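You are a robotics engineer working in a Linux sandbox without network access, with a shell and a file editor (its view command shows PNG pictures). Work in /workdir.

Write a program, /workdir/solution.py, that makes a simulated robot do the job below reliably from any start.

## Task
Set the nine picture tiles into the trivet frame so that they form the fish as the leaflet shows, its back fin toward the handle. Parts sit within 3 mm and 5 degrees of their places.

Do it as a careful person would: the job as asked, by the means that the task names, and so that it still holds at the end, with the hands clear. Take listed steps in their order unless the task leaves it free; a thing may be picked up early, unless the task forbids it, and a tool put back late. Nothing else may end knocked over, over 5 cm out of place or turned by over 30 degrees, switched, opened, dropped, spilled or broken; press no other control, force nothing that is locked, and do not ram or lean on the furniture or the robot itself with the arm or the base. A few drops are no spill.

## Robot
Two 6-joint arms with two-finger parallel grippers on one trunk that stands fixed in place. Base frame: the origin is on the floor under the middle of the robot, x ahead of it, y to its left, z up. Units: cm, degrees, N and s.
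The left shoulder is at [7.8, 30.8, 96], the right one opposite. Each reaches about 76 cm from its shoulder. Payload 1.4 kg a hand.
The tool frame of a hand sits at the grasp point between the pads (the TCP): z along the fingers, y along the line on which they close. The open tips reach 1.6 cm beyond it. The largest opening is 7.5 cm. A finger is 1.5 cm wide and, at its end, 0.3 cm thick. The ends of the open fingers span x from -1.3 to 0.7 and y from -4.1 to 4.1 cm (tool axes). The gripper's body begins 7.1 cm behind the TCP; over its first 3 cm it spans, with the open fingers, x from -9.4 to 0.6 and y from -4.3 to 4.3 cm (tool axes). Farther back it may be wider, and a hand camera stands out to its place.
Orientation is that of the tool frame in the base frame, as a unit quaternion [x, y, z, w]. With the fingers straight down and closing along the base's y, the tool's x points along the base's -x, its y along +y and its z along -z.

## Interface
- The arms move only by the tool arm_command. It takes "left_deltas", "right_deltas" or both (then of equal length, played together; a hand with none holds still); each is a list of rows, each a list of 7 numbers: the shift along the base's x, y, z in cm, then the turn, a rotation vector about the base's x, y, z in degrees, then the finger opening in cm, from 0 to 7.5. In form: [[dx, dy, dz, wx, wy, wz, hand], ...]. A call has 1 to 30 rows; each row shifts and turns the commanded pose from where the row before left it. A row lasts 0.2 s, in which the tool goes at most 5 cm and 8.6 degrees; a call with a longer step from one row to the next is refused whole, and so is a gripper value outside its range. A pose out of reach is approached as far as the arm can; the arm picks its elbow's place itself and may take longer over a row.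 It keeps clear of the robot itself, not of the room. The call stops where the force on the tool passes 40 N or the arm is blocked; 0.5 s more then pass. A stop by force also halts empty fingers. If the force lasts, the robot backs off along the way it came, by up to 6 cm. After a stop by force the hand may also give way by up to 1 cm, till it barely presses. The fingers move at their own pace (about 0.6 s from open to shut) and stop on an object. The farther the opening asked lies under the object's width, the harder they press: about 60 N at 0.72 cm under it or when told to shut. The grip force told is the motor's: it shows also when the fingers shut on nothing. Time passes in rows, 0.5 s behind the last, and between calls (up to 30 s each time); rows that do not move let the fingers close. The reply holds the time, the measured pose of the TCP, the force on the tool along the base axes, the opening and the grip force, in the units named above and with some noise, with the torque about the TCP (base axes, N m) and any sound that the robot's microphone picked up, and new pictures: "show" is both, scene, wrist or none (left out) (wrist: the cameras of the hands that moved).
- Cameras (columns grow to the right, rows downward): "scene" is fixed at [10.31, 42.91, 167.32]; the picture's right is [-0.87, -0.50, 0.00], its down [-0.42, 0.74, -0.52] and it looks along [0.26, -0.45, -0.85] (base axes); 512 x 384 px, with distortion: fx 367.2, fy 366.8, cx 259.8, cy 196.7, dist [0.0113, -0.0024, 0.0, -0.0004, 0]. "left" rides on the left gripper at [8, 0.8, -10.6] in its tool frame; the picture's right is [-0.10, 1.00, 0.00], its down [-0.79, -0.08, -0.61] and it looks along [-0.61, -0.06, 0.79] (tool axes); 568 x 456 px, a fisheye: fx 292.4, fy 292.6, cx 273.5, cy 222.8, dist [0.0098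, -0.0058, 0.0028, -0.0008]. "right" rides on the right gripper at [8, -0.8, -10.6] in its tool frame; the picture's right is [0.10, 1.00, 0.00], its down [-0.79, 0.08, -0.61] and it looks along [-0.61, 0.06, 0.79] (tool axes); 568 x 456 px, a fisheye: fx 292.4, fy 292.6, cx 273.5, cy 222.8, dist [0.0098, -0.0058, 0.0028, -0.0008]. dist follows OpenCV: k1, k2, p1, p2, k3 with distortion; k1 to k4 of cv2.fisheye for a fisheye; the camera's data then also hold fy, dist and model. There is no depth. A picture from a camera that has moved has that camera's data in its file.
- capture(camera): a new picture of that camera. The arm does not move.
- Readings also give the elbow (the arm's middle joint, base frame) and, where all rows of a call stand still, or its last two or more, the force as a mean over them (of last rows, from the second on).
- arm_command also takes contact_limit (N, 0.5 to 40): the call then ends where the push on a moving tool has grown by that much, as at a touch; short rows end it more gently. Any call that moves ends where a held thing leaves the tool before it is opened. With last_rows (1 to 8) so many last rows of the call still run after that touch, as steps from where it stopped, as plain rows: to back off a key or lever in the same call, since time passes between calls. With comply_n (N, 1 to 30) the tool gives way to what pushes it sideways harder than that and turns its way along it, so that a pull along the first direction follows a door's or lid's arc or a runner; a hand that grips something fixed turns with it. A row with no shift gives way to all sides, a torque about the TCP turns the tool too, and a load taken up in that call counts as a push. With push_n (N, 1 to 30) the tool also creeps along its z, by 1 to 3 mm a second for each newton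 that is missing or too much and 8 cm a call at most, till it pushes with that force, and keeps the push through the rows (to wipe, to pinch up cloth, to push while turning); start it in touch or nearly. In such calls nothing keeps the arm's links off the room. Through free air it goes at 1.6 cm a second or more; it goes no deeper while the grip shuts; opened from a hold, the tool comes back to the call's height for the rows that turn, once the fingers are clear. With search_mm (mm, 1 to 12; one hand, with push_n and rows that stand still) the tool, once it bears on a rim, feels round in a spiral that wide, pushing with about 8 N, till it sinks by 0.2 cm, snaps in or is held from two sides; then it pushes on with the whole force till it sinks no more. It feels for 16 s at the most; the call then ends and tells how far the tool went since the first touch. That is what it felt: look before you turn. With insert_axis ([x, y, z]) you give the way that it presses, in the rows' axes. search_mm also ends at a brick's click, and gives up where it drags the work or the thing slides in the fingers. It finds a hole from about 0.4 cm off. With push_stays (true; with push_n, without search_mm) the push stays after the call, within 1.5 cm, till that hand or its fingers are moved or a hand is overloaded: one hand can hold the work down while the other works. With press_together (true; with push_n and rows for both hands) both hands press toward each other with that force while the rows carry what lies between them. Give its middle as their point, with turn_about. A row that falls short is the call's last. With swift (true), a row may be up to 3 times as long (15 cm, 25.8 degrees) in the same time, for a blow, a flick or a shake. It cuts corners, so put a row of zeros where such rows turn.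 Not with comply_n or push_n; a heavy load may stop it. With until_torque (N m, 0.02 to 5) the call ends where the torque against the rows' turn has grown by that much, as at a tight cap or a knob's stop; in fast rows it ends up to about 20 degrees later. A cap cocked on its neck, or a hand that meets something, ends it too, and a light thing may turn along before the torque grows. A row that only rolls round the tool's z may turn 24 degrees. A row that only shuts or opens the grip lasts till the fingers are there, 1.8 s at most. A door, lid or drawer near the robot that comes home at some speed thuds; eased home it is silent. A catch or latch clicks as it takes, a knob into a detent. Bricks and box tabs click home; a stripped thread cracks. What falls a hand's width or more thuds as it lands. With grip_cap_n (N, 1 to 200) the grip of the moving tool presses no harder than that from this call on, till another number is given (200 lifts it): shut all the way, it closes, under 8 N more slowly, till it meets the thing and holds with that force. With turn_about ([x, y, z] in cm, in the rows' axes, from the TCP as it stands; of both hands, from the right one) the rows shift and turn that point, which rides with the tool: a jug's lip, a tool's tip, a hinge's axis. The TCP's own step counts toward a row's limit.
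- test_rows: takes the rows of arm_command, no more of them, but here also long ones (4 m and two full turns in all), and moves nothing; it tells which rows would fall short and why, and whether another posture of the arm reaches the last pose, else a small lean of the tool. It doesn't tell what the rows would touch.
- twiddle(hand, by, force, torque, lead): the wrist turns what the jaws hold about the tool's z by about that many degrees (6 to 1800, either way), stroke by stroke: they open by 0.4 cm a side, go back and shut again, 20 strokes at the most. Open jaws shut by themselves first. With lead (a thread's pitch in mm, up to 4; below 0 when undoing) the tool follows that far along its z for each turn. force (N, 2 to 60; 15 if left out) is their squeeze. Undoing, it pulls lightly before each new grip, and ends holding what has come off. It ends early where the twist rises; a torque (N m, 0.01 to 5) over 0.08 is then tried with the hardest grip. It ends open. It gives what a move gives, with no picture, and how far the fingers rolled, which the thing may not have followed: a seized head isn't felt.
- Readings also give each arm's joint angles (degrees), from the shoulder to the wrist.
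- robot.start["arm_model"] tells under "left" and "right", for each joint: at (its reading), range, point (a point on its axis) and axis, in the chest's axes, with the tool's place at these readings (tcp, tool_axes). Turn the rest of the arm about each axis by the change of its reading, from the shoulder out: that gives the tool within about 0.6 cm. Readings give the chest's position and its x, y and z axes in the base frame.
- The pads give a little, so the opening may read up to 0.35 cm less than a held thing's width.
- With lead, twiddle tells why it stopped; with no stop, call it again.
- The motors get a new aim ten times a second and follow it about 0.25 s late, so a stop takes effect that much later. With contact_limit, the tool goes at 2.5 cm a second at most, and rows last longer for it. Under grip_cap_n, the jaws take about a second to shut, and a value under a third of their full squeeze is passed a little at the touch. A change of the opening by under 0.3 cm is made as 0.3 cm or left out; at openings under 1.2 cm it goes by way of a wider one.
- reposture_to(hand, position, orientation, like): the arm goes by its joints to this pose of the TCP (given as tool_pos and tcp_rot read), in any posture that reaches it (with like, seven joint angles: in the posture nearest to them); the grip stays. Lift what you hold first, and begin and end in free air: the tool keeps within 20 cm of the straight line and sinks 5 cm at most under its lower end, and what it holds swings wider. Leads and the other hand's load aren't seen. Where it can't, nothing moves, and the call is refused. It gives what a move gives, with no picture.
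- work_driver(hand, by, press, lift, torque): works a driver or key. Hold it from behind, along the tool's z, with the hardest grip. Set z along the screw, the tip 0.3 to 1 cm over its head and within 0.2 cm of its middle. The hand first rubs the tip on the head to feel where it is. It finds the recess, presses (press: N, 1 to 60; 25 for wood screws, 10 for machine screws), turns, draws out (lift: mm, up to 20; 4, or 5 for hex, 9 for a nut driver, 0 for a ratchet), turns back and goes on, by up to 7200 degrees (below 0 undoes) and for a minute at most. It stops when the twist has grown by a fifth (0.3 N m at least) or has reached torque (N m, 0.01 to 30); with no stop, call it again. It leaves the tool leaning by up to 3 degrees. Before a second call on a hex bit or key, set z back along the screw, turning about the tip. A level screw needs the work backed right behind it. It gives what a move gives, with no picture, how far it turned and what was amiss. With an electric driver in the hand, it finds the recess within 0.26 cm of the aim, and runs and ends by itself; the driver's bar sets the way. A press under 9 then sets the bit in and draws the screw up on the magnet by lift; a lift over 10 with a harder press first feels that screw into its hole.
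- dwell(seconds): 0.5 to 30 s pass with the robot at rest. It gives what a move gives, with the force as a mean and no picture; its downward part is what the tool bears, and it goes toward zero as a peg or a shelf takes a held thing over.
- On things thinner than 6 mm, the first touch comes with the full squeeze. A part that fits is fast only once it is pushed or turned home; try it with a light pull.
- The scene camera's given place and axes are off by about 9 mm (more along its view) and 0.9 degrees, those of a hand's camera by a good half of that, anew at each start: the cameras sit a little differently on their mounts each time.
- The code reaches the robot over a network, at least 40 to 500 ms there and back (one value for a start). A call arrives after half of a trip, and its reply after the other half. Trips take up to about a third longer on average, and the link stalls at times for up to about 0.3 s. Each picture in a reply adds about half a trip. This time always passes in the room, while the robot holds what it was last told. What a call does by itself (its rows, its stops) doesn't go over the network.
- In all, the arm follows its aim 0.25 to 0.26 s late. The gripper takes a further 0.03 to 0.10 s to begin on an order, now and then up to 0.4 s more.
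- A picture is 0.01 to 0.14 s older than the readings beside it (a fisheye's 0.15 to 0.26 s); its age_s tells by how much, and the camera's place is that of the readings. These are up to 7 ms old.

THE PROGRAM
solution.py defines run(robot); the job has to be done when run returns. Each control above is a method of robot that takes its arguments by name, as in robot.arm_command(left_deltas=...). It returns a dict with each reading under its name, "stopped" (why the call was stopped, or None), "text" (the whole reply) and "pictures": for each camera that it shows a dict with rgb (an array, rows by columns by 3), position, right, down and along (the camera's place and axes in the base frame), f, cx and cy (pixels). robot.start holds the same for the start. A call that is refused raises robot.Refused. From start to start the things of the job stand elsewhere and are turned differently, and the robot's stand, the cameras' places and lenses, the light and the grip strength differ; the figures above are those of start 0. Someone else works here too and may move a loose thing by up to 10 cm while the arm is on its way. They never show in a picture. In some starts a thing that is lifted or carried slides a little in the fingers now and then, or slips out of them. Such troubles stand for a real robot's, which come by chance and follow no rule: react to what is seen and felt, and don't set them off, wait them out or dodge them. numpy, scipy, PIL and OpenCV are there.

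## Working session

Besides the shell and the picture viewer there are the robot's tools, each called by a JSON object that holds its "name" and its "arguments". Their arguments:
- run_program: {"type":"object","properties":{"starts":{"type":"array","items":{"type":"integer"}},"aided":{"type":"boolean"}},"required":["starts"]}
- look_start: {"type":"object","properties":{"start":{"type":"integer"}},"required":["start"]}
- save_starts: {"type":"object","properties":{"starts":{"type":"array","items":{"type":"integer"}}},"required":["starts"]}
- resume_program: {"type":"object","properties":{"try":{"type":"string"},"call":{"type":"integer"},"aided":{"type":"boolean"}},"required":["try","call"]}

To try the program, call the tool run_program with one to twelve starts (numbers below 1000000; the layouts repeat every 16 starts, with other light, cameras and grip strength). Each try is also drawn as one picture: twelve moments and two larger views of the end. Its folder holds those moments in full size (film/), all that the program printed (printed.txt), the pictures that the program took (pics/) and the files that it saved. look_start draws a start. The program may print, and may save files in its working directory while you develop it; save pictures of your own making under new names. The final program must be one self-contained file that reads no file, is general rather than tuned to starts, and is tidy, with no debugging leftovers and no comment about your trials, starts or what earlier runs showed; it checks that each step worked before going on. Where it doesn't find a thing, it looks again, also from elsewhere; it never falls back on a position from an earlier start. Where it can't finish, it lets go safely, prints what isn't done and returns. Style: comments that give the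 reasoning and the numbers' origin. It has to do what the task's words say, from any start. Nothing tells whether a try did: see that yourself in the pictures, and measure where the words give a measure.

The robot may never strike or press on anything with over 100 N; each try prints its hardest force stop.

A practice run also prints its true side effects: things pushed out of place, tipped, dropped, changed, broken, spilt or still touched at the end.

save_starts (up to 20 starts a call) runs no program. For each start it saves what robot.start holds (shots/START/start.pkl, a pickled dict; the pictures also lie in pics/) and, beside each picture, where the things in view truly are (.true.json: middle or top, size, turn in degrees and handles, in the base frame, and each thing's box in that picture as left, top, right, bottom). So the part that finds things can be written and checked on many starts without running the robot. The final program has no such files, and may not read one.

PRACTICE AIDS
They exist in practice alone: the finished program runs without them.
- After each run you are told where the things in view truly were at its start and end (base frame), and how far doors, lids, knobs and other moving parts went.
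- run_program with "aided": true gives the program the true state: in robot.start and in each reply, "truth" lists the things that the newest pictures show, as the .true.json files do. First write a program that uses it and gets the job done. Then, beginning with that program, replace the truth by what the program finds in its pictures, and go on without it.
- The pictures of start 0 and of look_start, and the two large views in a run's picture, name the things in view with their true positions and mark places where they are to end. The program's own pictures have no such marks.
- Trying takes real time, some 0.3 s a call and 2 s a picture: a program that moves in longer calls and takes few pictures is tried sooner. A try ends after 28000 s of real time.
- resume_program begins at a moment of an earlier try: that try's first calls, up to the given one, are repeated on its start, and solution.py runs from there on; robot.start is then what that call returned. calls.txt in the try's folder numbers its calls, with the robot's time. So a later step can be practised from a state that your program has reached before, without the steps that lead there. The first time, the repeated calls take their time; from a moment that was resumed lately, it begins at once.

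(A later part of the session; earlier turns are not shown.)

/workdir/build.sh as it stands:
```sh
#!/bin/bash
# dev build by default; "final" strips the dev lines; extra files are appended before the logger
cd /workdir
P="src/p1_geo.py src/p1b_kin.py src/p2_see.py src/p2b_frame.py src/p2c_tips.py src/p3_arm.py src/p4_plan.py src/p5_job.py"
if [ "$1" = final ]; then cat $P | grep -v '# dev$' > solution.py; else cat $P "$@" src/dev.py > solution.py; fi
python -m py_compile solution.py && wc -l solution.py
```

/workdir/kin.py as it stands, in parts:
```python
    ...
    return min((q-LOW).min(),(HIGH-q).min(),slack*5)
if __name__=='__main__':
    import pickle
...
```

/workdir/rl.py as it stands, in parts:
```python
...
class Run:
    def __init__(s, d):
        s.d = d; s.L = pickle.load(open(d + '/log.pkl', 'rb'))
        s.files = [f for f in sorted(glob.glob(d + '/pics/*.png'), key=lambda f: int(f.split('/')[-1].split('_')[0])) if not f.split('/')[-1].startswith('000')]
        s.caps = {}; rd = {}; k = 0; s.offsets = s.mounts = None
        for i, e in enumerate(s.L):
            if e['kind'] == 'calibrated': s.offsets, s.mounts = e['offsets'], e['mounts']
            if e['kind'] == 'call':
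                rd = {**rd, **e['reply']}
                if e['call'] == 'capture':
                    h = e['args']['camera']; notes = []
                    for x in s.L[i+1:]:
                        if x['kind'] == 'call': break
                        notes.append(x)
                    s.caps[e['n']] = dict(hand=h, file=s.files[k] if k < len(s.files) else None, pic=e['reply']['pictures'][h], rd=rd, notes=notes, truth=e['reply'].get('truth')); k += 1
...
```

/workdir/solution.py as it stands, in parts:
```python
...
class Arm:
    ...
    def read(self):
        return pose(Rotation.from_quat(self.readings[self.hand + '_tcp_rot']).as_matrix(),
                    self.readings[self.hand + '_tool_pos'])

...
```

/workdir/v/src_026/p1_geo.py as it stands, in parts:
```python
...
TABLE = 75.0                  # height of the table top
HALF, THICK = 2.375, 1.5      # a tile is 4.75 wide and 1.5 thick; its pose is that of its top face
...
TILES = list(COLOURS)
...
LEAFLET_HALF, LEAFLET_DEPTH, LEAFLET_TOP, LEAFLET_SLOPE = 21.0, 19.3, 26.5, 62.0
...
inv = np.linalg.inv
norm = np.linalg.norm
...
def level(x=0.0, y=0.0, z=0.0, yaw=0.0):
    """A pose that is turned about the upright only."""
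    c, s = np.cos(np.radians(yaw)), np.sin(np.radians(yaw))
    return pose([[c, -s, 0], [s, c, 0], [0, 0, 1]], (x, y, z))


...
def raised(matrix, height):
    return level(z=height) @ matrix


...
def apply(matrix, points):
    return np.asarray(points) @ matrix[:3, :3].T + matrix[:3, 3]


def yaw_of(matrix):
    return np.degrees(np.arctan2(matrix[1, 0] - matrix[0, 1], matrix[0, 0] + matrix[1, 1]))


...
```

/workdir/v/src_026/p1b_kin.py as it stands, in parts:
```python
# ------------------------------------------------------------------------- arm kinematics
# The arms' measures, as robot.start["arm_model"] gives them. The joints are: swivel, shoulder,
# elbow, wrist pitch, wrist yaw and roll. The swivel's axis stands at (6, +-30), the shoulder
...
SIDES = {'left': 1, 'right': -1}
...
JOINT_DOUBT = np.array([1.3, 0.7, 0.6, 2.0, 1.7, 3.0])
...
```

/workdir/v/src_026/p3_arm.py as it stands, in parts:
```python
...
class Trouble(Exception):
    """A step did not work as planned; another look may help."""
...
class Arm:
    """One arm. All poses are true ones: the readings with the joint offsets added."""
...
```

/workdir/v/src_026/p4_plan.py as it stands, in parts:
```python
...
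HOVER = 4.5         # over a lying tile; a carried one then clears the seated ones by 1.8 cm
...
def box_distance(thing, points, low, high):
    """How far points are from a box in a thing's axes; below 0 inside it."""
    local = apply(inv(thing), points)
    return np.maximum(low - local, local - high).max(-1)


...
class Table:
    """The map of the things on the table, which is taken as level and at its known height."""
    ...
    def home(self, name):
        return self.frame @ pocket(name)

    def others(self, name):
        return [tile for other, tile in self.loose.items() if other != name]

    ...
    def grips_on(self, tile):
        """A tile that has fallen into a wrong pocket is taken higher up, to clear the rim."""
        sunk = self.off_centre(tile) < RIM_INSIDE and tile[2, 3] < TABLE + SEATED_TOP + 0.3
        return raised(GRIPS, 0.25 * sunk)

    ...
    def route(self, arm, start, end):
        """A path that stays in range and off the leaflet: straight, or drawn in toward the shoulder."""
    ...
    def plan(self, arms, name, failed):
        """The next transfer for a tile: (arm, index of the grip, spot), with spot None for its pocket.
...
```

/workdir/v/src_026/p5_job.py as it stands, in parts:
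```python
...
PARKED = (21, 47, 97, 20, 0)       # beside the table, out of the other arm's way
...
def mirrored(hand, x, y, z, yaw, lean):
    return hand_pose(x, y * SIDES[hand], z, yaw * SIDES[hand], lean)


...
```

View /workdir/runs/026_start36/film.png

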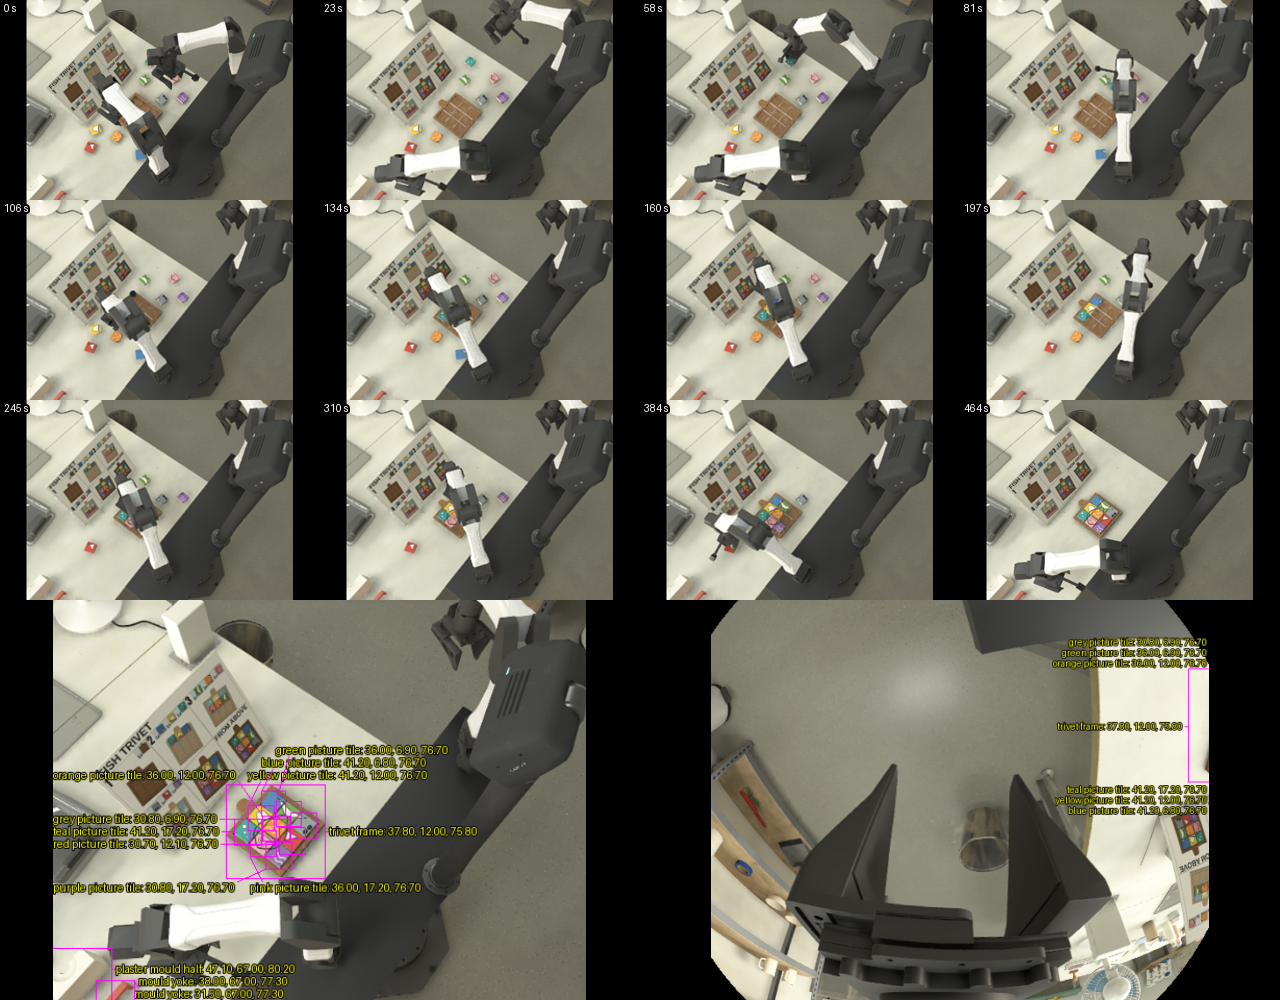

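{"name": "run_program", "arguments": {"starts": [40,41,42,43,44,45,46,47], "aided": true}}

```text
start 40: the program ran to its end; ended at 630 s after 506 calls; force stops 0; side effects: none; picture: runs/027_start40/film.png
truly, at the start (base frame, cm): teal picture tile middle [46.8, -35.6, 75.7], turned 63.0 degrees; yellow picture tile middle [60.5, 22.0, 75.7], turned -161.0 degrees; blue picture tile middle [42.7, 11.3, 75.7], turned -107.0 degrees; pink picture tile middle [50.6, -20.6, 75.7], turned 159.0 degrees; orange picture tile middle [41.5, -24.1, 75.7], turned -179.0 degrees; green picture tile middle [63.6, -30.2, 75.7], turned 66.0 degrees; purple picture tile middle [36.7, -11.2, 75.7], turned 112.0 degrees; red picture tile middle [48.2, 22.4, 75.7], turned -61.0 degrees; grey picture tile middle [55.5, -30.1, 75.7], turned -101.0 degrees; mould yoke middle [46.5, 52.0, 77.3], turned 0.0 degrees; mould yoke middle [53.0, 52.0, 77.3], turned 0.0 degrees; plaster mould half middle [62.1, 52.0, 80.2], turned 90.0 degrees; clamp bar middle [39.0, 70.0, 75.8], turned -90.0 degrees; trivet frame middle [52.8, -3.0, 75.8], turned -90.0 degrees
truly, at the end (base frame, cm): teal picture tile middle [56.2, 2.2, 76.7], turned -90.0 degrees; yellow picture tile middle [56.2, -3.0, 76.7], turned -90.0 degrees; blue picture tile middle [56.2, -8.1, 76.7], turned -90.0 degrees; pink picture tile middle [51.0, 2.2, 76.7], turned -90.0 degrees; orange picture tile middle [51.0, -3.0, 76.7], turned -90.0 degrees; green picture tile middle [51.0, -8.2, 76.7], turned -90.0 degrees; purple picture tile middle [45.8, 2.2, 76.7], turned -90.0 degrees; red picture tile middle [45.8, -2.9, 76.7], turned -90.0 degrees; grey picture tile middle [45.7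, -8.1, 76.7], turned -90.0 degrees; mould yoke middle [46.5, 52.0, 77.3], turned 0.0 degrees; mould yoke middle [53.0, 52.0, 77.3], turned 0.0 degrees; plaster mould half middle [62.1, 52.0, 80.2], turned 90.0 degrees
truly, parts that move: spares box back clip turns from 0 (shut) to 120 (open) degrees: 0 at the start, 0 to 0 on the way, 0 at the end
Setting the teal tile: the right hand was stopped: stopped in row 15 (right hand): the held thing left the tool; the commanded pose is now the measured one.
All nine tiles are seated.

start 41: the program ran to its end; ended at 501 s after 425 calls; force stops 0; side effects: none; picture: runs/027_start41/film.png
truly, at the start (base frame, cm): teal picture tile middle [41.4, -10.0, 75.7], turned -137.0 degrees; yellow picture tile middle [58.2, 22.3, 75.7], turned -7.0 degrees; blue picture tile middle [42.0, 23.0, 75.7], turned -111.0 degrees; pink picture tile middle [53.7, -12.5, 75.7], turned 115.0 degrees; orange picture tile middle [58.7, 32.3, 75.7], turned -42.0 degrees; green picture tile middle [62.6, -21.8, 75.7], turned 166.0 degrees; purple picture tile middle [39.2, -18.4, 75.7], turned 17.0 degrees; red picture tile middle [33.5, 27.1, 75.7], turned -10.0 degrees; grey picture tile middle [52.6, -26.1, 75.7], turned 54.0 degrees; mould yoke middle [41.5, 62.0, 77.3], turned 0.0 degrees; mould yoke middle [48.0, 62.0, 77.3], turned 0.0 degrees; plaster mould half middle [57.1, 62.0, 80.2], turned 90.0 degrees; clamp bar middle [34.0, 80.0, 75.8], turned -90.0 degrees
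truly, at the end (base frame, cm): teal picture tile middle [51.2, 12.2, 76.7], turned -90.0 degrees; yellow picture tile middle [51.2, 7.0, 76.7], turned -90.0 degrees; blue picture tile middle [51.2, 1.9, 76.7], turned -90.0 degrees; pink picture tile middle [46.0, 12.2, 76.7], turned -89.0 degrees; orange picture tile middle [46.0, 7.0, 76.7], turned -90.0 degrees; green picture tile middle [46.0, 1.8, 76.7], turned -90.0 degrees; purple picture tile middle [40.8, 12.2, 76.7], turned -90.0 degrees; red picture tile middle [40.8, 7.0, 76.7], turned -90.0 degrees; grey picture tile middle [40.8, 1.8, 76.7], turned -90.0 degrees; mould yoke middle [41.5, 62.0, 77.3], turned 0.0 degrees; mould yoke middle [48.0, 62.0, 77.3], turned 0.0 degrees; plaster mould half middle [57.1, 62.0, 80.2], turned 90.0 degrees; clamp bar middle [34.0, 80.0, 75.8], turned -90.0 degrees
truly, parts that move: spares box back clip turns from 0 (shut) to 120 (open) degrees: 0 at the start, 0 to 0 on the way, 0 at the end
All nine tiles are seated.

start 42: the program ran to its end; ended at 489 s after 407 calls; force stops 0; side effects: none; picture: runs/027_start42/film.png
truly, at the start (base frame, cm): teal picture tile middle [42.6, -25.3, 75.7], turned 96.0 degrees; yellow picture tile middle [52.5, 18.6, 75.7], turned 52.0 degrees; blue picture tile middle [41.5, 22.1, 75.7], turned -173.0 degrees; pink picture tile middle [43.8, -40.0, 75.7], turned 179.0 degrees; orange picture tile middle [51.7, 5.9, 75.7], turned 12.0 degrees; green picture tile middle [49.5, -24.5, 75.7], turned 88.0 degrees; purple picture tile middle [29.5, -22.5, 75.7], turned 23.0 degrees; red picture tile middle [35.3, 12.3, 75.7], turned 19.0 degrees; grey picture tile middle [29.8, -37.2,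 75.7], turned -73.0 degrees; trivet frame middle [42.8, -8.0, 75.8], turned -90.0 degrees; leaflet middle [70.4, -12.9, 88.3], turned -90.0 degrees
truly, at the end (base frame, cm): teal picture tile middle [46.2, -2.8, 76.7], turned -90.0 degrees; yellow picture tile middle [46.1, -8.0, 76.7], turned -90.0 degrees; blue picture tile middle [46.2, -13.2, 76.7], turned -90.0 degrees; pink picture tile middle [41.0, -2.8, 76.7], turned -89.0 degrees; orange picture tile middle [41.0, -8.0, 76.7], turned -90.0 degrees; green picture tile middle [41.1, -13.2, 76.7], turned -90.0 degrees; purple picture tile middle [35.8, -2.8, 76.7], turned -90.0 degrees; red picture tile middle [35.8, -8.0, 76.7], turned -90.0 degrees; grey picture tile middle [35.8, -13.2, 76.7], turned -90.0 degrees; clamp bar middle [29.0, 65.0, 75.8], turned -90.0 degrees; plaster mould half middle [52.1, 47.0, 80.2], turned 90.0 degrees
truly, parts that move: spares box back clip turns from 0 (shut) to 120 (open) degrees: 0 at the start, 0 to 0 on the way, 0 at the end
All nine tiles are seated.

start 43: the program ran to its end; ended at 612 s after 441 calls; force stops 0; side effects: none; picture: runs/027_start43/film.png
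truly, at the start (base frame, cm): teal picture tile middle [31.6, -25.5, 75.7], turned -97.0 degrees; yellow picture tile middle [54.8, 24.4, 75.7], turned 135.0 degrees; blue picture tile middle [33.2, 45.4, 75.7], turned -97.0 degrees; pink picture tile middle [52.5, -17.2, 75.7], turned -102.0 degrees; orange picture tile middle [42.3, 27.1, 75.7], turned 159.0 degrees; green picture tile middle [53.2, -9.5, 75.7], turned 29.0 degrees; purple picture tile middle [34.6, -10.8, 75.7], turned 72.0 degrees; red picture tile middle [29.3, 23.0, 75.7], turned -25.0 degrees; grey picture tile middle [39.3, -24.9, 75.7], turned 109.0 degrees; mould yoke middle [36.5, 62.0, 77.3], turned 0.0 degrees; trivet frame middle [42.8, 7.0, 75.8], turned -90.0 degrees; mould yoke middle [43.0, 62.0, 77.3], turned 0.0 degrees; plaster mould half middle [52.1, 62.0, 80.2], turned 90.0 degrees; clamp bar middle [29.0, 80.0, 75.8], turned -90.0 degrees
truly, at the end (base frame, cm): teal picture tile middle [46.2, 12.2, 76.7], turned -90.0 degrees; yellow picture tile middle [46.2, 7.1, 76.7], turned -90.0 degrees; blue picture tile middle [46.2, 1.8, 76.7], turned -90.0 degrees; pink picture tile middle [41.0, 12.2, 76.7], turned -90.0 degrees; orange picture tile middle [41.0, 7.0, 76.7], turned -90.0 degrees; green picture tile middle [41.1, 1.9, 76.7], turned -90.0 degrees; purple picture tile middle [35.8, 12.2, 76.7], turned -90.0 degrees; red picture tile middle [35.7, 7.1, 76.7], turned -90.0 degrees; grey picture tile middle [35.8, 1.9, 76.7], turned -90.0 degrees; plaster mould half middle [52.1, 62.0, 80.2], turned 90.0 degrees
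truly, parts that move: spares box back clip turns from 0 (shut) to 120 (open) degrees: 0 at the start, 0 to 0 on the way, 0 at the end
All nine tiles are seated.

start 44: the program ran to its end; ended at 461 s after 400 calls; force stops 0; side effects: none; picture: runs/027_start44/film.png
truly, at the start (base frame, cm): teal picture tile middle [45.1, -22.8, 75.7], turned -154.0 degrees; yellow picture tile middle [54.1, 15.8, 75.7], turned 137.0 degrees; blue picture tile middle [45.7, 24.3, 75.7], turned 44.0 degrees; pink picture tile middle [36.4, -20.8, 75.7], turned -24.0 degrees; orange picture tile middle [45.9, 11.6, 75.7], turned 74.0 degrees; green picture tile middle [54.8, -23.1, 75.7], turned 69.0 degrees; purple picture tile middle [26.5, -9.0, 75.7], turned -138.0 degrees; red picture tile middle [36.5, 12.7, 75.7], turned 62.0 degrees; grey picture tile middle [48.7, -30.8, 75.7], turned -85.0 degrees; mould yoke middle [36.5, 52.0, 77.3], turned 0.0 degrees; mould yoke middle [43.0, 52.0, 77.3], turned 0.0 degrees; plaster mould half middle [52.1, 52.0, 80.2], turned 90.0 degrees; trivet frame middle [42.8, -3.0, 75.8], turned -90.0 degrees; clamp bar middle [29.0, 70.0, 75.8], turned -90.0 degrees
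truly, at the end (base frame, cm): teal picture tile middle [46.2, 2.2, 76.7], turned -90.0 degrees; yellow picture tile middle [46.2, -3.1, 76.7], turned -90.0 degrees; blue picture tile middle [46.2, -8.2, 76.7], turned -90.0 degrees; pink picture tile middle [41.0, 2.2, 76.7], turned -90.0 degrees; orange picture tile middle [41.0, -3.0, 76.7], turned -90.0 degrees; green picture tile middle [41.0, -8.2, 76.7], turned -90.0 degrees; purple picture tile middle [35.8, 2.1, 76.7], turned -90.0 degrees; red picture tile middle [35.8, -3.0, 76.7], turned -90.0 degrees; grey picture tile middle [35.8, -8.2, 76.7], turned -90.0 degrees; mould yoke middle [36.5, 52.0, 77.3], turned 0.0 degrees; mould yoke middle [43.0, 52.0, 77.3], turned 0.0 degrees; clamp bar middle [29.0, 70.0, 75.8], turned -90.0 degrees; plaster mould half middle [52.1, 52.0, 80.2], turned 90.0 degrees
truly, parts that move: spares box back clip turns from 0 (shut) to 120 (open) degrees: 0 at the start, 0 to 0 on the way, 0 at the end
All nine tiles are seated.

start 45: the program ran to its end; ended at 618 s after 462 calls; force stops 0; side effects: none; picture: runs/027_start45/film.png
truly, at the start (base frame, cm): teal picture tile middle [49.3, -17.0, 75.7], turned 103.0 degrees; yellow picture tile middle [65.1, 16.2, 75.7], turned 98.0 degrees; blue picture tile middle [49.1, 12.6, 75.7], turned -131.0 degrees; pink picture tile middle [36.7, -14.8, 75.7], turned -80.0 degrees; orange picture tile middle [40.2, 14.2, 75.7], turned -109.0 degrees; green picture tile middle [59.4, -17.3, 75.7], turned -63.0 degrees; purple picture tile middle [55.2, -26.6, 75.7], turned 48.0 degrees; red picture tile middle [40.1, 26.2, 75.7], turned -127.0 degrees; grey picture tile middle [47.4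, -36.2, 75.7], turned -81.0 degrees; mould yoke middle [46.5, 52.0, 77.3], turned 0.0 degrees; mould yoke middle [53.0, 52.0, 77.3], turned 0.0 degrees; clamp bar middle [39.0, 70.0, 75.8], turned -90.0 degrees; trivet frame middle [52.8, -3.0, 75.8], turned -90.0 degrees; plaster mould half middle [62.1, 52.0, 80.2], turned 90.0 degrees
truly, at the end (base frame, cm): teal picture tile middle [56.2, 2.2, 76.7], turned -90.0 degrees; yellow picture tile middle [56.2, -3.0, 76.7], turned -90.0 degrees; blue picture tile middle [56.1, -8.2, 76.7], turned -90.0 degrees; pink picture tile middle [51.1, 2.2, 76.7], turned -90.0 degrees; orange picture tile middle [51.0, -3.0, 76.7], turned -90.0 degrees; green picture tile middle [51.0, -8.2, 76.7], turned -90.0 degrees; purple picture tile middle [45.8, 2.2, 76.7], turned -90.0 degrees; red picture tile middle [45.7, -3.0, 76.7], turned -90.0 degrees; grey picture tile middle [45.8, -8.2, 76.7], turned -91.0 degrees; mould yoke middle [46.5, 52.0, 77.3], turned 0.0 degrees; clamp bar middle [39.0, 70.0, 75.8], turned -90.0 degrees; mould yoke middle [53.0, 52.0, 77.3], turned 0.0 degrees; plaster mould half middle [62.1, 52.0, 80.2], turned 90.0 degrees
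truly, parts that move: spares box back clip turns from 0 (shut) to 120 (open) degrees: 0 at the start, 0 to 0 on the way, 0 at the end
All nine tiles are seated.

start 46: the program ran to its end; ended at 381 s after 345 calls; force stops 0; side effects: none; picture: runs/027_start46/film.png
truly, at the start (base frame, cm): teal picture tile middle [31.8, -11.7, 75.7], turned 31.0 degrees; yellow picture tile middle [49.5, 22.2, 75.7], turned 148.0 degrees; blue picture tile middle [34.5, 23.7, 75.7], turned -121.0 degrees; pink picture tile middle [27.2, 3.3, 75.7], turned 88.0 degrees; orange picture tile middle [29.3, 37.9, 75.7], turned -118.0 degrees; green picture tile middle [52.4, -11.0, 75.7], turned -103.0 degrees; purple picture tile middle [26.5, 11.7, 75.7], turned -35.0 degrees; red picture tile middle [59.6, 28.6, 75.7], turned -81.0 degrees; grey picture tile middle [38.3, -22.3, 75.7], turned -21.0 degrees; trivet frame middle [42.8, 7.0, 75.8], turned -90.0 degrees; mould yoke middle [36.5, 62.0, 77.3], turned 0.0 degrees; mould yoke middle [43.0, 62.0, 77.3], turned 0.0 degrees
truly, at the end (base frame, cm): teal picture tile middle [46.2, 12.2, 76.7], turned -90.0 degrees; yellow picture tile middle [46.2, 7.0, 76.7], turned -90.0 degrees; blue picture tile middle [46.2, 1.8, 76.7], turned -90.0 degrees; pink picture tile middle [41.0, 12.1, 76.7], turned -90.0 degrees; orange picture tile middle [41.0, 6.9, 76.7], turned -90.0 degrees; green picture tile middle [41.0, 1.8, 76.7], turned -90.0 degrees; purple picture tile middle [35.8, 12.2, 76.7], turned -90.0 degrees; red picture tile middle [35.7, 6.9, 76.7], turned -90.0 degrees; grey picture tile middle [35.8, 1.8, 76.7], turned -90.0 degrees
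truly, parts that move: spares box back clip turns from 0 (shut) to 120 (open) degrees: 0 at the start, 0 to 0 on the way, 0 at the end
All nine tiles are seated.

start 47: the program ran to its end; ended at 466 s after 401 calls; force stops 0; side effects: none; picture: runs/027_start47/film.png
truly, at the start (base frame, cm): teal picture tile middle [43.3, -30.8, 75.7], turned 130.0 degrees; yellow picture tile middle [57.2, 16.4, 75.7], turned 51.0 degrees; blue picture tile middle [37.4, 11.7, 75.7], turned -99.0 degrees; pink picture tile middle [42.7, -17.1, 75.7], turned 97.0 degrees; orange picture tile middle [36.1, 22.6, 75.7], turned -15.0 degrees; green picture tile middle [60.0, -16.7, 75.7], turned 175.0 degrees; purple picture tile middle [31.9, -25.9, 75.7], turned -99.0 degrees; red picture tile middle [45.7, 30.8, 75.7], turned 86.0 degrees; grey picture tile middle [58.6, -27.3, 75.7], turned -105.0 degrees; mould yoke middle [41.5, 52.0, 77.3], turned 0.0 degrees; mould yoke middle [48.0, 52.0, 77.3], turned 0.0 degrees; plaster mould half middle [57.1, 52.0, 80.2], turned 90.0 degrees; clamp bar middle [34.0, 70.0, 75.8], turned -90.0 degrees; trivet frame middle [47.8, -3.0, 75.8], turned -90.0 degrees
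truly, at the end (base frame, cm): teal picture tile middle [51.2, 2.2, 76.7], turned -90.0 degrees; yellow picture tile middle [51.1, -3.0, 76.7], turned -90.0 degrees; blue picture tile middle [51.2, -8.2, 76.7], turned -89.0 degrees; pink picture tile middle [46.0, 2.2, 76.7], turned -90.0 degrees; orange picture tile middle [46.0, -3.0, 76.7], turned -90.0 degrees; green picture tile middle [46.1, -8.3, 76.7], turned -90.0 degrees; purple picture tile middle [40.9, 2.2, 76.7], turned -90.0 degrees; red picture tile middle [40.9, -3.0, 76.7], turned -90.0 degrees; grey picture tile middle [40.8, -8.2, 76.7], turned -90.0 degrees; mould yoke middle [41.5, 52.0, 77.3], turned 0.0 degrees; mould yoke middle [48.0, 52.0, 77.3], turned 0.0 degrees; clamp bar middle [34.0, 70.0, 75.8], turned -90.0 degrees; plaster mould half middle [57.1, 52.0, 80.2], turned 90.0 degrees
truly, parts that move: spares box back clip turns from 0 (shut) to 120 (open) degrees: 0 at the start, 0 to 0 on the way, 0 at the end
All nine tiles are seated.
```

```bash
cd /workdir && export OMP_NUM_THREADS=1 OPENBLAS_NUM_THREADS=1; cat > t38.py <<'E'
from rl import *
import sys
rows={}; lay=[]
for d in sorted(glob.glob('runs/02[67]_start*')):
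    R=Run(d); T={}
    for e in R.L:
        if e['kind']=='call':
            for t in e['reply'].get('truth') or []:
                T.setdefault(t['name'],t)
            if e['n']>22: break
    tb=next(e for e in R.L if e['kind']=='table'); cal=next(e for e in R.L if e['kind']=='calibrated')
    f=T['trivet frame']['centre']
    lf=T.get('leaflet')
    print(d[-2:],f[:2],'leaflet',lf and (np.subtract(lf['centre'][:2],f[:2]),lf['yaw']),'seen',(tb['leaflet'][:2,3]-cal['frame'][:2,3]),round(yaw_of(tb['leaflet']),1),len(tb['spots']), 'spot x',tb['spots'][:,0].min().round()-f[0],'y',tb['spots'][:,1].min().round()-f[1],tb['spots'][:,1].max().round()-f[1])
    lay.append(dict(frame=f,tiles={n:T[n+' picture tile'] for n in TILES},leaflet=tb['leaflet'],spots=tb['spots'],seen=cal['frame'],offsets=cal['offsets']))
    for n in TILES: rows.setdefault(n,[]).append(np.subtract(T[n+' picture tile']['centre'][:2],f[:2]))
for n in TILES:
    a=np.array(rows[n]); print(n,'mean',a.mean(0),'min',a.min(0),'max',a.max(0))
pickle.dump(lay,open('layouts.pkl','wb'))
md=[min(norm(np.subtract(a['centre'],b['centre'])) for a,b in itertools.combinations(l['tiles'].values(),2)) for l in lay]; print(np.round(md,1))
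E
python t38.py
```

```text
32 [47.8, -8.0] leaflet (array([ 27.7, -11.2]), -83.0) seen [ 19.87 -11.53] 6.0 500 spot x -14.799999999999997 y -33.0 33.0
33 [42.8, -3.0] leaflet (array([27.3, -8.5]), -98.0) seen [19.87 -6.33] -11.5 500 spot x -14.799999999999997 y -33.0 33.0
34 [47.8, -8.0] leaflet (array([27.2, -6.1]), -77.0) seen [20.19 -7.09] 14.3 480 spot x -11.799999999999997 y -31.0 35.0
35 [47.8, -3.0] leaflet (array([25.7, -9.5]), -92.0) seen [18.33 -7.97] -1.8 468 spot x -14.799999999999997 y -31.0 35.0
36 [37.8, 12.0] leaflet (array([25.8,  0.3]), -87.0) seen [18.27  0.87] 1.5 464 spot x -14.799999999999997 y -32.0 34.0
37 [47.8, 2.0] leaflet (array([27.7, -6.2]), -95.0) seen [20.13 -4.7 ] -6.4 501 spot x -13.799999999999997 y -32.0 34.0
38 [47.8, 2.0] leaflet (array([29.8, -3.2]), -88.0) seen [22.4  -2.33] -0.5 526 spot x -13.799999999999997 y -32.0 34.0
39 [47.8, -8.0] leaflet (array([27.1,  1.1]), -84.0) seen [19.47  1.27] 6.5 496 spot x -13.799999999999997 y -32.0 34.0
40 [52.8, -3.0] leaflet (array([23.2,  0.1]), -92.0) seen [15.9   1.53] -3.0 444 spot x -12.799999999999997 y -31.0 35.0
41 [47.8, 7.0] leaflet (array([30. , -1.2]), -82.0) seen [22.27 -1.4 ] 6.5 522 spot x -13.799999999999997 y -31.0 35.0
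42 [42.8, -8.0] leaflet (array([27.6, -4.9]), -90.0) seen [19.73 -3.67] -1.5 476 spot x -12.799999999999997 y -32.0 34.0
43 [42.8, 7.0] leaflet (array([28.2, -0.1]), -90.0) seen [20.93  1.07] -0.5 508 spot x -14.799999999999997 y -32.0 34.0
44 [42.8, -3.0] leaflet (array([26.7, -0.2]), -91.0) seen [19.2   0.47] -4.0 492 spot x -14.799999999999997 y -33.0 33.0
45 [52.8, -3.0] leaflet (array([29. , -0.8]), -94.0) seen [21.67  0.47] -5.5 490 spot x -13.799999999999997 y -33.0 33.0
46 [42.8, 7.0] leaflet (array([27.7, -5.8]), -94.0) seen [20.13 -4.47] -6.0 483 spot x -14.799999999999997 y -33.0 33.0
47 [47.8, -3.0] leaflet (array([28.5, -8.8]), -95.0) seen [20.93 -7.25] -9.0 512 spot x -13.799999999999997 y -33.0 33.0
teal mean [ -2.05 -24.64] min [-11.4 -34. ] max [ 13.3 -14. ]
yellow mean [10.57 19.8 ] min [ 6.7 14.4] max [18.2 26.6]
blue mean [-2.83 22.39] min [-16.   14.3] max [21.  38.4]
pink mean [ -3.95 -18.34] min [-16.1 -34.7] max [ 9.7 -3.7]
orange mean [-4.55 18.65] min [-16.7 -21.1] max [10.9 37.7]
green mean [  9.68 -21.34] min [  6.6 -33.8] max [ 14.8 -13.7]
purple mean [-12.   -11.84] min [-16.3 -25.4] max [ 2.4 15. ]
red mean [-3.45 25.1 ] min [-14.3  13.7] max [16.8 39.1]
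grey mean [ -2.99 -26.9 ] min [-16.3 -35.6] max [10.8 -5.3]
[10.   8.5 11.7  9.7  9.4  8.3  7.8  7.5  8.1  8.7  6.9  7.7  8.8  9.   8.4 10.7]
```

```bash
cd /workdir && export OMP_NUM_THREADS=1 OPENBLAS_NUM_THREADS=1; cat > t39.py <<'E'
# planner on made-up layouts
from rl import *
import sys, time
lay=pickle.load(open('layouts.pkl','rb')); R=Run('runs/026_start32'); start=R.L[0]['reply']
def mk(seed):
    rng=np.random.default_rng(seed); L=lay[rng.integers(16)]; M=lay[rng.integers(16)]
    f=np.array(L['frame'][:2]); frame=level(f[0]-1.8,f[1],TABLE,rng.normal(0,1))
    rel=inv(M['seen'])@M['leaflet']; leaflet=frame@rel@level(*rng.normal(0,1,2),0,rng.normal(0,3))
    T=Table(frame,leaflet)
    T.spots=L['spots']-L['seen'][:3,3]+frame[:3,3]
    T.spots=T.spots[box_distance(leaflet,T.spots,(0,-LEAFLET_HALF,-9),(99,LEAFLET_HALF,9))>5]
    for n in TILES:
        while True:
            K=lay[rng.integers(16)]; p=np.subtract(K['tiles'][n]['centre'][:2],K['frame'][:2])+rng.normal(0,2.5,2)+f
            P=np.array([[*p,TABLE+1]])
            if p[0]-f[0]<-16.5 or abs(p[1]-f[1])>40: continue
            if any(norm(t[:2,3]-p)<6.8 for t in T.loose.values()): continue
            if box_distance(frame,P,(-9,-9,-9),(9,9,9))[0]<4.5 or box_distance(leaflet,P,(0,-21,-9),(99,21,9))[0]<5: continue
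            T.loose[n]=level(*p,TABLE+THICK,rng.uniform(0,360)); break
    arms=[Arm(h,None,dict(start)) for h in SIDES]
    for a in arms: a.offsets=rng.normal(0,1,6)*JOINT_DOUBT
    return T,arms
def sim(seed):
    T,arms=mk(seed); out=[]; regrips=0
    for n in TILES:
        try:
            for k in range(5):
                arm,way,spot=T.plan(arms,n,[]); g=T.grips_on(T.loose[n])[way]
                a=raised(T.loose[n]@g,HOVER); b=raised((T.home(n) if spot is None else spot)@g,HOVER if spot is not None else HOVER-1)
                T.route(arm,mirrored(arm.hand,*PARKED),a); T.route(arm,a,b); T.route(arm,b,mirrored(arm.hand,*PARKED))
                if spot is None: break
                T.loose[n]=spot; regrips+=1
            else: raise Trouble('loops')
            del T.loose[n]; T.seated.append(n)
        except Trouble as t:
            p=T.loose[n]; out.append((n,str(t)[:14],p[:2,3].round(1),round(yaw_of(p)),'shoulder',round(min(norm(p[:2,3]-(7.8,s*30.8)) for s in (1,-1)),1),'leaflet',apply(inv(T.leaflet),p[:3,3])[:2].round(1),'near',round(min([norm((p-o)[:2,3]) for o in T.others(n)]+[99]),1),'frame',T.frame[:2,3]))
    return out,regrips
if __name__=='__main__':
    a,b=int(sys.argv[1]),int(sys.argv[2]); bad=0; t0=time.time(); rg=[]
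    for s in range(a,b):
        out,r=sim(s); bad+=bool(out); rg.append(r)
        for o in out: print(s,*o,flush=True)
    print('bad',bad,'of',b-a,'regrips',np.mean(rg),time.time()-t0)
E
(timeout 560 python t39.py 0 100 > /tmp/a.txt 2>&1 &  timeout 560 python t39.py 100 200 > /tmp/b.txt 2>&1; wait); cat /tmp/a.txt /tmp/b.txt
```

```text
25 yellow no hand can ta [75.9 20.8] -30 shoulder 68.8 leaflet [12.  32.3] near 26.3 frame [51. -3.]
43 yellow no hand can ta [74.1 23.8] -39 shoulder 66.6 leaflet [-0.1 31.5] near 23.8 frame [51. -3.]
49 blue no hand can ta [71.5 12.3] -155 shoulder 66.4 leaflet [ 2.7 26.7] near 30.2 frame [46. -8.]
bad 3 of 100 regrips 2.33 465.46393370628357
133 yellow no hand can ta [73.8 21.5] -112 shoulder 66.7 leaflet [ 0.8 32.7] near 7.6 frame [51. -3.]
133 blue no hand can ta [81. 19.] -179 shoulder 74.1 leaflet [ 8.1 30.7] near 7.6 frame [51. -3.]
164 blue no hand can ta [76.7 17.7] -114 shoulder 70.2 leaflet [ 3.5 26.2] near 37.1 frame [51. -3.]
bad 2 of 100 regrips 2.27 459.5946695804596
```

```bash
cd /workdir && ./build.sh final && (python -m pyflakes solution.py; python -m pycodestyle --max-line-length=105 solution.py) 2>&1 | head -20; grep -n -i -E "dev|dbg|note\(|trial|start [0-9]|earlier|open\(|pickle|truth" solution.py; awk 'length>105' solution.py | wc -l; grep -n -B3 '^# -----' solution.py | head -60; python - <<'E'
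import ast,re
src=open('/workdir/solution.py').read(); t=ast.parse(src)
names=set()
for n in ast.walk(t):
    if isinstance(n,(ast.FunctionDef,ast.ClassDef)): names.add(n.name)
    if isinstance(n,ast.Name) and isinstance(n.ctx,ast.Store): names.add(n.id)
print('once:',[n for n in names if len(re.findall(r'\b'+n+r'\b',src))<2])
E
```

```text
1619 solution.py
python3.13: No module named pyflakes
python3.13: No module named pycodestyle
0
21-from scipy.spatial.distance import cdist
22-from scipy.spatial.transform import Rotation
23-
24:# ---------------------------------------------------------------------------- the things
--
85-WIDE_OPEN = 7.5
86-
87-
88:# ------------------------------------------------------------------------------- geometry
--
147-    return level(PITCH * (1 - row), PITCH * (1 - column), SEATED_TOP)
148-
149-
150:# ------------------------------------------------------------------------- arm kinematics
--
228-                                loss='soft_l1', f_scale=2.0).x)
229-
230-
231:# --------------------------------------------------------------------------------- vision
--
751-    return best if scores.max() > 1.0 else None
752-
753-
754:# ------------------------------------------------------------------------------- the arms
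--
894-        return View(self.picture(), self.tool(), self.mount, self.gap())
895-
896-
897:# ------------------------------------------------------------------------------- planning
--
1085-
1086-
1087-
1088:# -------------------------------------------------------------------------------- the job
once: []
```

```bash
cd /workdir && python - <<'E'
s=open('src/p4_plan.py').read().rstrip('\n')+'\n\n\n'; open('src/p4_plan.py','w').write(s)
E
./build.sh final && python - <<'E'
import re
s=open('/workdir/solution.py').read()
print('3+ blank lines:',len(re.findall(r'\n\n\n\n',s)),'trailing ws:',len(re.findall(r'[ \t]+\n',s)), repr(s[-60:]))
E
cp solution.py v/final_028.py; md5sum solution.py
```

```text
1618 solution.py
3+ blank lines: 0 trailing ws: 0 ")}.')\n    else:\n        print('All nine tiles are seated.')\n"
c8383bbd4a46cd4eff3a2da3940e37b5  solution.py
```

{"name": "run_program", "arguments": {"starts": [101,202,303,404,505,606]}}

```text
start 101: the program ran to its end; ended at 630 s after 472 calls; force stops 0; side effects: none; picture: runs/028_start101/film.png
truly, at the start (base frame, cm): teal picture tile middle [59.1, -26.3, 75.7], turned -43.0 degrees; yellow picture tile middle [56.1, 25.7, 75.7], turned -36.0 degrees; blue picture tile middle [44.4, 34.9, 75.7], turned -32.0 degrees; pink picture tile middle [38.8, -14.6, 75.7], turned 150.0 degrees; orange picture tile middle [31.1, 9.0, 75.7], turned -83.0 degrees; green picture tile middle [58.3, -18.0, 75.7], turned 112.0 degrees; purple picture tile middle [32.6, -4.3, 75.7], turned -88.0 degrees; red picture tile middle [48.0, 21.5, 75.7], turned 90.0 degrees; grey picture tile middle [44.5, -32.8, 75.7], turned -103.0 degrees; trivet frame middle [47.8, 2.0, 75.8], turned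 -90.0 degrees
truly, at the end (base frame, cm): teal picture tile middle [51.2, 7.2, 76.7], turned -90.0 degrees; yellow picture tile middle [51.2, 2.1, 76.7], turned -90.0 degrees; blue picture tile middle [51.2, -3.1, 76.7], turned -90.0 degrees; pink picture tile middle [46.0, 7.2, 76.7], turned -91.0 degrees; orange picture tile middle [46.0, 2.1, 76.7], turned -90.0 degrees; green picture tile middle [46.0, -3.2, 76.7], turned -90.0 degrees; purple picture tile middle [40.8, 7.3, 76.7], turned -90.0 degrees; red picture tile middle [40.8, 2.0, 76.7], turned -90.0 degrees; grey picture tile middle [40.8, -3.1, 76.7], turned -91.0 degrees; mould yoke middle [48.0, 57.0, 77.3], turned 0.0 degrees; plaster mould half middle [57.1, 57.0, 80.2], turned 90.0 degrees
truly, parts that move: spares box back clip turns from 0 (shut) to 120 (open) degrees: 0 at the start, 0 to 0 on the way, 0 at the end
Setting the teal tile: the teal tile is not in the fingers.
Setting the teal tile: the teal tile is not where it was.
All nine tiles are seated.

start 202: the program ran to its end; ended at 465 s after 375 calls; force stops 0; side effects: none; picture: runs/028_start202/film.png
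truly, at the start (base frame, cm): teal picture tile middle [42.6, -25.3, 75.7], turned 96.0 degrees; yellow picture tile middle [52.5, 18.6, 75.7], turned 52.0 degrees; blue picture tile middle [41.5, 22.1, 75.7], turned -173.0 degrees; pink picture tile middle [43.8, -40.0, 75.7], turned 179.0 degrees; orange picture tile middle [51.7, 5.9, 75.7], turned 12.0 degrees; green picture tile middle [49.5, -24.5, 75.7], turned 88.0 degrees; purple picture tile middle [29.5, -22.5, 75.7], turned 23.0 degrees; red picture tile middle [35.3, 12.3, 75.7], turned 19.0 degrees; grey picture tile middle [29.8, -37.2, 75.7], turned -73.0 degrees; trivet frame middle [42.8, -8.0, 75.8], turned -90.0 degrees; leaflet middle [70.4, -12.9, 88.3], turned -90.0 degrees
truly, at the end (base frame, cm): teal picture tile middle [46.2, -2.8, 76.7], turned -90.0 degrees; yellow picture tile middle [46.2, -8.0, 76.7], turned -89.0 degrees; blue picture tile middle [46.2, -13.2, 76.7], turned -90.0 degrees; pink picture tile middle [41.0, -2.8, 76.7], turned -90.0 degrees; orange picture tile middle [41.0, -8.1, 76.7], turned -90.0 degrees; green picture tile middle [41.0, -13.2, 76.7], turned -90.0 degrees; purple picture tile middle [35.8, -2.8, 76.7], turned -90.0 degrees; red picture tile middle [35.8, -8.0, 76.7], turned -90.0 degrees; grey picture tile middle [35.8, -13.3, 76.7], turned -90.0 degrees; mould yoke middle [36.5, 47.0, 77.3], turned 0.0 degrees; mould yoke middle [43.0, 47.0, 77.3], turned 0.0 degrees; clamp bar middle [29.0, 65.0, 75.8], turned -90.0 degrees; plaster mould half middle [52.1, 47.0, 80.2], turned 90.0 degrees
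truly, parts that move: spares box back clip turns from 0 (shut) to 120 (open) degrees: 0 at the start, 0 to 0 on the way, 0 at the end
All nine tiles are seated.

start 303: the program ran to its end; ended at 424 s after 355 calls; force stops 0; side effects: none; picture: runs/028_start303/film.png
truly, at the start (base frame, cm): teal picture tile middle [43.3, -30.8, 75.7], turned 130.0 degrees; yellow picture tile middle [57.2, 16.4, 75.7], turned 51.0 degrees; blue picture tile middle [37.4, 11.7, 75.7], turned -99.0 degrees; pink picture tile middle [42.7, -17.1, 75.7], turned 97.0 degrees; orange picture tile middle [36.1, 22.6, 75.7], turned -15.0 degrees; green picture tile middle [60.0, -16.7, 75.7], turned 175.0 degrees; purple picture tile middle [31.9, -25.9, 75.7], turned -99.0 degrees; red picture tile middle [45.7, 30.8, 75.7], turned 86.0 degrees; grey picture tile middle [58.6, -27.3, 75.7], turned -105.0 degrees; trivet frame middle [47.8, -3.0, 75.8], turned -90.0 degrees
truly, at the end (base frame, cm): teal picture tile middle [51.2, 2.2, 76.7], turned -90.0 degrees; yellow picture tile middle [51.2, -3.0, 76.7], turned -90.0 degrees; blue picture tile middle [51.2, -8.2, 76.7], turned -90.0 degrees; pink picture tile middle [46.0, 2.2, 76.7], turned -90.0 degrees; orange picture tile middle [46.0, -3.0, 76.7], turned -90.0 degrees; green picture tile middle [46.0, -8.3, 76.7], turned -90.0 degrees; purple picture tile middle [40.8, 2.2, 76.7], turned -90.0 degrees; red picture tile middle [40.8, -3.0, 76.7], turned -90.0 degrees; grey picture tile middle [40.7, -8.2, 76.7], turned -90.0 degrees; mould yoke middle [41.5, 52.0, 77.3], turned 0.0 degrees; mould yoke middle [48.0, 52.0, 77.3], turned 0.0 degrees; clamp bar middle [34.0, 70.0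, 75.8], turned -90.0 degrees; plaster mould half middle [57.1, 52.0, 80.2], turned 90.0 degrees
truly, parts that move: spares box back clip turns from 0 (shut) to 120 (open) degrees: 0 at the start, 0 to 0 on the way, 0 at the end
Setting the green tile: the green tile is not where it was.
All nine tiles are seated.

start 404: the program ran to its end; ended at 542 s after 438 calls; force stops 0; side effects: none; picture: runs/028_start404/film.png
truly, at the start (base frame, cm): teal picture tile middle [51.1, -17.2, 75.7], turned 0.0 degrees; yellow picture tile middle [47.8, 31.3, 75.7], turned -24.0 degrees; blue picture tile middle [21.8, 27.1, 75.7], turned -44.0 degrees; pink picture tile middle [34.2, -17.0, 75.7], turned -106.0 degrees; orange picture tile middle [36.9, 27.7, 75.7], turned -170.0 degrees; green picture tile middle [46.3, -6.1, 75.7], turned 82.0 degrees; purple picture tile middle [23.5, -10.2, 75.7], turned -98.0 degrees; red picture tile middle [43.3, 39.5, 75.7], turned -161.0 degrees; grey picture tile middle [31.6, -2.8, 75.7], turned -9.0 degrees; trivet frame middle [37.8, 12.0, 75.8], turned -90.0 degrees; leaflet middle [63.6, 12.3, 88.3], turned -87.0 degrees; spares box back clip middle [66.9, 47.0, 83.6], turned to 0.0 degrees (shut 0.0, open 120.0)
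truly, at the end (base frame, cm): teal picture tile middle [41.2, 17.2, 76.7], turned -90.0 degrees; yellow picture tile middle [41.2, 12.1, 76.7], turned -90.0 degrees; blue picture tile middle [41.1, 6.9, 76.7], turned -90.0 degrees; pink picture tile middle [36.0, 17.2, 76.7], turned -90.0 degrees; orange picture tile middle [36.0, 12.0, 76.7], turned -90.0 degrees; green picture tile middle [36.0, 6.8, 76.7], turned -90.0 degrees; purple picture tile middle [30.8, 17.2, 76.7], turned -90.0 degrees; red picture tile middle [30.7, 12.1, 76.7], turned -90.0 degrees; grey picture tile middle [30.7, 6.9, 76.7], turned -90.0 degrees; mould yoke middle [31.5, 67.0, 77.3], turned 0.0 degrees; mould yoke middle [38.0, 67.0, 77.3], turned 0.0 degrees; plaster mould half middle [47.1, 67.0, 80.2], turned 90.0 degrees; trivet frame middle [37.8, 12.0, 75.8], turned -90.0 degrees
truly, parts that move: spares box back clip turns from 0 (shut) to 120 (open) degrees: 0 at the start, 0 to 0 on the way, 0 at the end
Setting the blue tile: the left hand was stopped: stopped in row 1 (left hand): the held thing left the tool; the commanded pose is now the measured one.
Setting the blue tile: the left hand was stopped: stopped in row 8 (left hand): the held thing left the tool; the commanded pose is now the measured one.
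Setting the blue tile: no hand can take the blue tile to its place.
Setting the grey tile: the grey tile is not in the fingers.
All nine tiles are seated.

start 505: the program ran to its end; ended at 520 s after 424 calls; force stops 0; side effects: none; picture: runs/028_start505/film.png
truly, at the start (base frame, cm): teal picture tile middle [41.4, -10.0, 75.7], turned -137.0 degrees; yellow picture tile middle [58.2, 22.3, 75.7], turned -7.0 degrees; blue picture tile middle [42.0, 23.0, 75.7], turned -111.0 degrees; pink picture tile middle [53.7, -12.5, 75.7], turned 115.0 degrees; orange picture tile middle [58.7, 32.3, 75.7], turned -42.0 degrees; green picture tile middle [62.6, -21.8, 75.7], turned 166.0 degrees; purple picture tile middle [39.2, -18.4, 75.7], turned 17.0 degrees; red picture tile middle [33.5, 27.1, 75.7], turned -10.0 degrees; grey picture tile middle [52.6, -26.1, 75.7], turned 54.0 degrees; trivet frame middle [47.8, 7.0, 75.8], turned -90.0 degrees
truly, at the end (base frame, cm): teal picture tile middle [51.2, 12.2, 76.7], turned -90.0 degrees; yellow picture tile middle [51.3, 7.0, 76.7], turned -90.0 degrees; blue picture tile middle [51.3, 1.8, 76.7], turned -90.0 degrees; pink picture tile middle [46.0, 12.2, 76.7], turned -90.0 degrees; orange picture tile middle [46.0, 7.0, 76.7], turned -90.0 degrees; green picture tile middle [46.1, 1.8, 76.7], turned -90.0 degrees; purple picture tile middle [40.8, 12.2, 76.7], turned -90.0 degrees; red picture tile middle [40.8, 7.1, 76.7], turned -90.0 degrees; grey picture tile middle [40.8, 1.7, 76.7], turned -90.0 degrees; mould yoke middle [41.5, 62.0, 77.3], turned 0.0 degrees; mould yoke middle [48.0, 62.0, 77.3], turned 0.0 degrees; plaster mould half middle [57.1, 62.0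, 80.2], turned 90.0 degrees; clamp bar middle [34.0, 80.0, 75.8], turned -90.0 degrees
truly, parts that move: spares box back clip turns from 0 (shut) to 120 (open) degrees: 0 at the start, 0 to 0 on the way, 0 at the end
Setting the teal tile: the teal tile is not where it was.
All nine tiles are seated.

start 606: the program ran to its end; ended at 426 s after 357 calls; force stops 0; side effects: none; picture: runs/028_start606/film.png
truly, at the start (base frame, cm): teal picture tile middle [31.8, -11.7, 75.7], turned 31.0 degrees; yellow picture tile middle [49.5, 22.3, 75.7], turned 148.0 degrees; blue picture tile middle [34.5, 23.8, 75.7], turned -121.0 degrees; pink picture tile middle [27.2, 3.3, 75.7], turned 88.0 degrees; orange picture tile middle [29.3, 37.9, 75.7], turned -118.0 degrees; green picture tile middle [52.4, -11.0, 75.7], turned -103.0 degrees; purple picture tile middle [26.5, 11.7, 75.7], turned -35.0 degrees; red picture tile middle [59.6, 28.6, 75.7], turned -81.0 degrees; grey picture tile middle [38.3, -22.2, 75.7], turned -21.0 degrees; trivet frame middle [42.8, 7.0, 75.8], turned -90.0 degrees; mould yoke middle [36.5, 62.0, 77.3], turned 0.0 degrees; mould yoke middle [43.0, 62.0, 77.3], turned 0.0 degrees; plaster mould half middle [52.1, 62.0, 80.2], turned 90.0 degrees; spares box back clip middle [71.9, 42.0, 83.6], turned to 0.0 degrees (shut 0.0, open 120.0)
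truly, at the end (base frame, cm): teal picture tile middle [46.2, 12.5, 76.7], turned -89.0 degrees; yellow picture tile middle [46.2, 7.3, 76.7], turned -89.0 degrees; blue picture tile middle [46.3, 2.1, 76.7], turned -90.0 degrees; pink picture tile middle [41.0, 12.5, 76.7], turned -89.0 degrees; orange picture tile middle [41.1, 7.2, 76.7], turned -89.0 degrees; green picture tile middle [41.0, 2.0, 76.7], turned -90.0 degrees; purple picture tile middle [35.8, 12.3, 76.7], turned -90.0 degrees; red picture tile middle [35.8, 7.2, 76.7], turned -89.0 degrees; grey picture tile middle [35.9, 2.0, 76.7], turned -90.0 degrees; mould yoke middle [36.5, 62.0, 77.3], turned 0.0 degrees; mould yoke middle [43.0, 62.0, 77.3], turned 0.0 degrees; plaster mould half middle [52.1, 62.0, 80.2], turned 90.0 degrees; clamp bar middle [29.0, 80.0, 75.8], turned -90.0 degrees
truly, parts that move: spares box back clip turns from 0 (shut) to 120 (open) degrees: 0 at the start, 0 to 0 on the way, 0 at the end
All nine tiles are seated.
```

```bash
cd /workdir && ./build.sh && cat t34.py
```

```text
1659 solution.py
# when does the frame move
from rl import *
import sys
for d in sys.argv[1:]:
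    R=Run(d); last=None; prev=None
    for n,c in R.caps.items():
        f=R.truth(n,'frame')
        kinds=[x['kind']+':'+x['name'] for x in c['notes'] if x['kind'] in('over','placed','nudge','plan')]
        ov=R.note(n,'over')
        if f:
            p=np.r_[f['centre'][:2],f['yaw']]
            if last is not None and (p!=last).any(): print(d[5:],n,c['hand'],p-last,kinds,'' if not ov else (ov['offset'],round(ov['height'],2)),'| before',prev)
            last=p
        prev=None if not ov else (ov['offset'],round(ov['height'],2))
```

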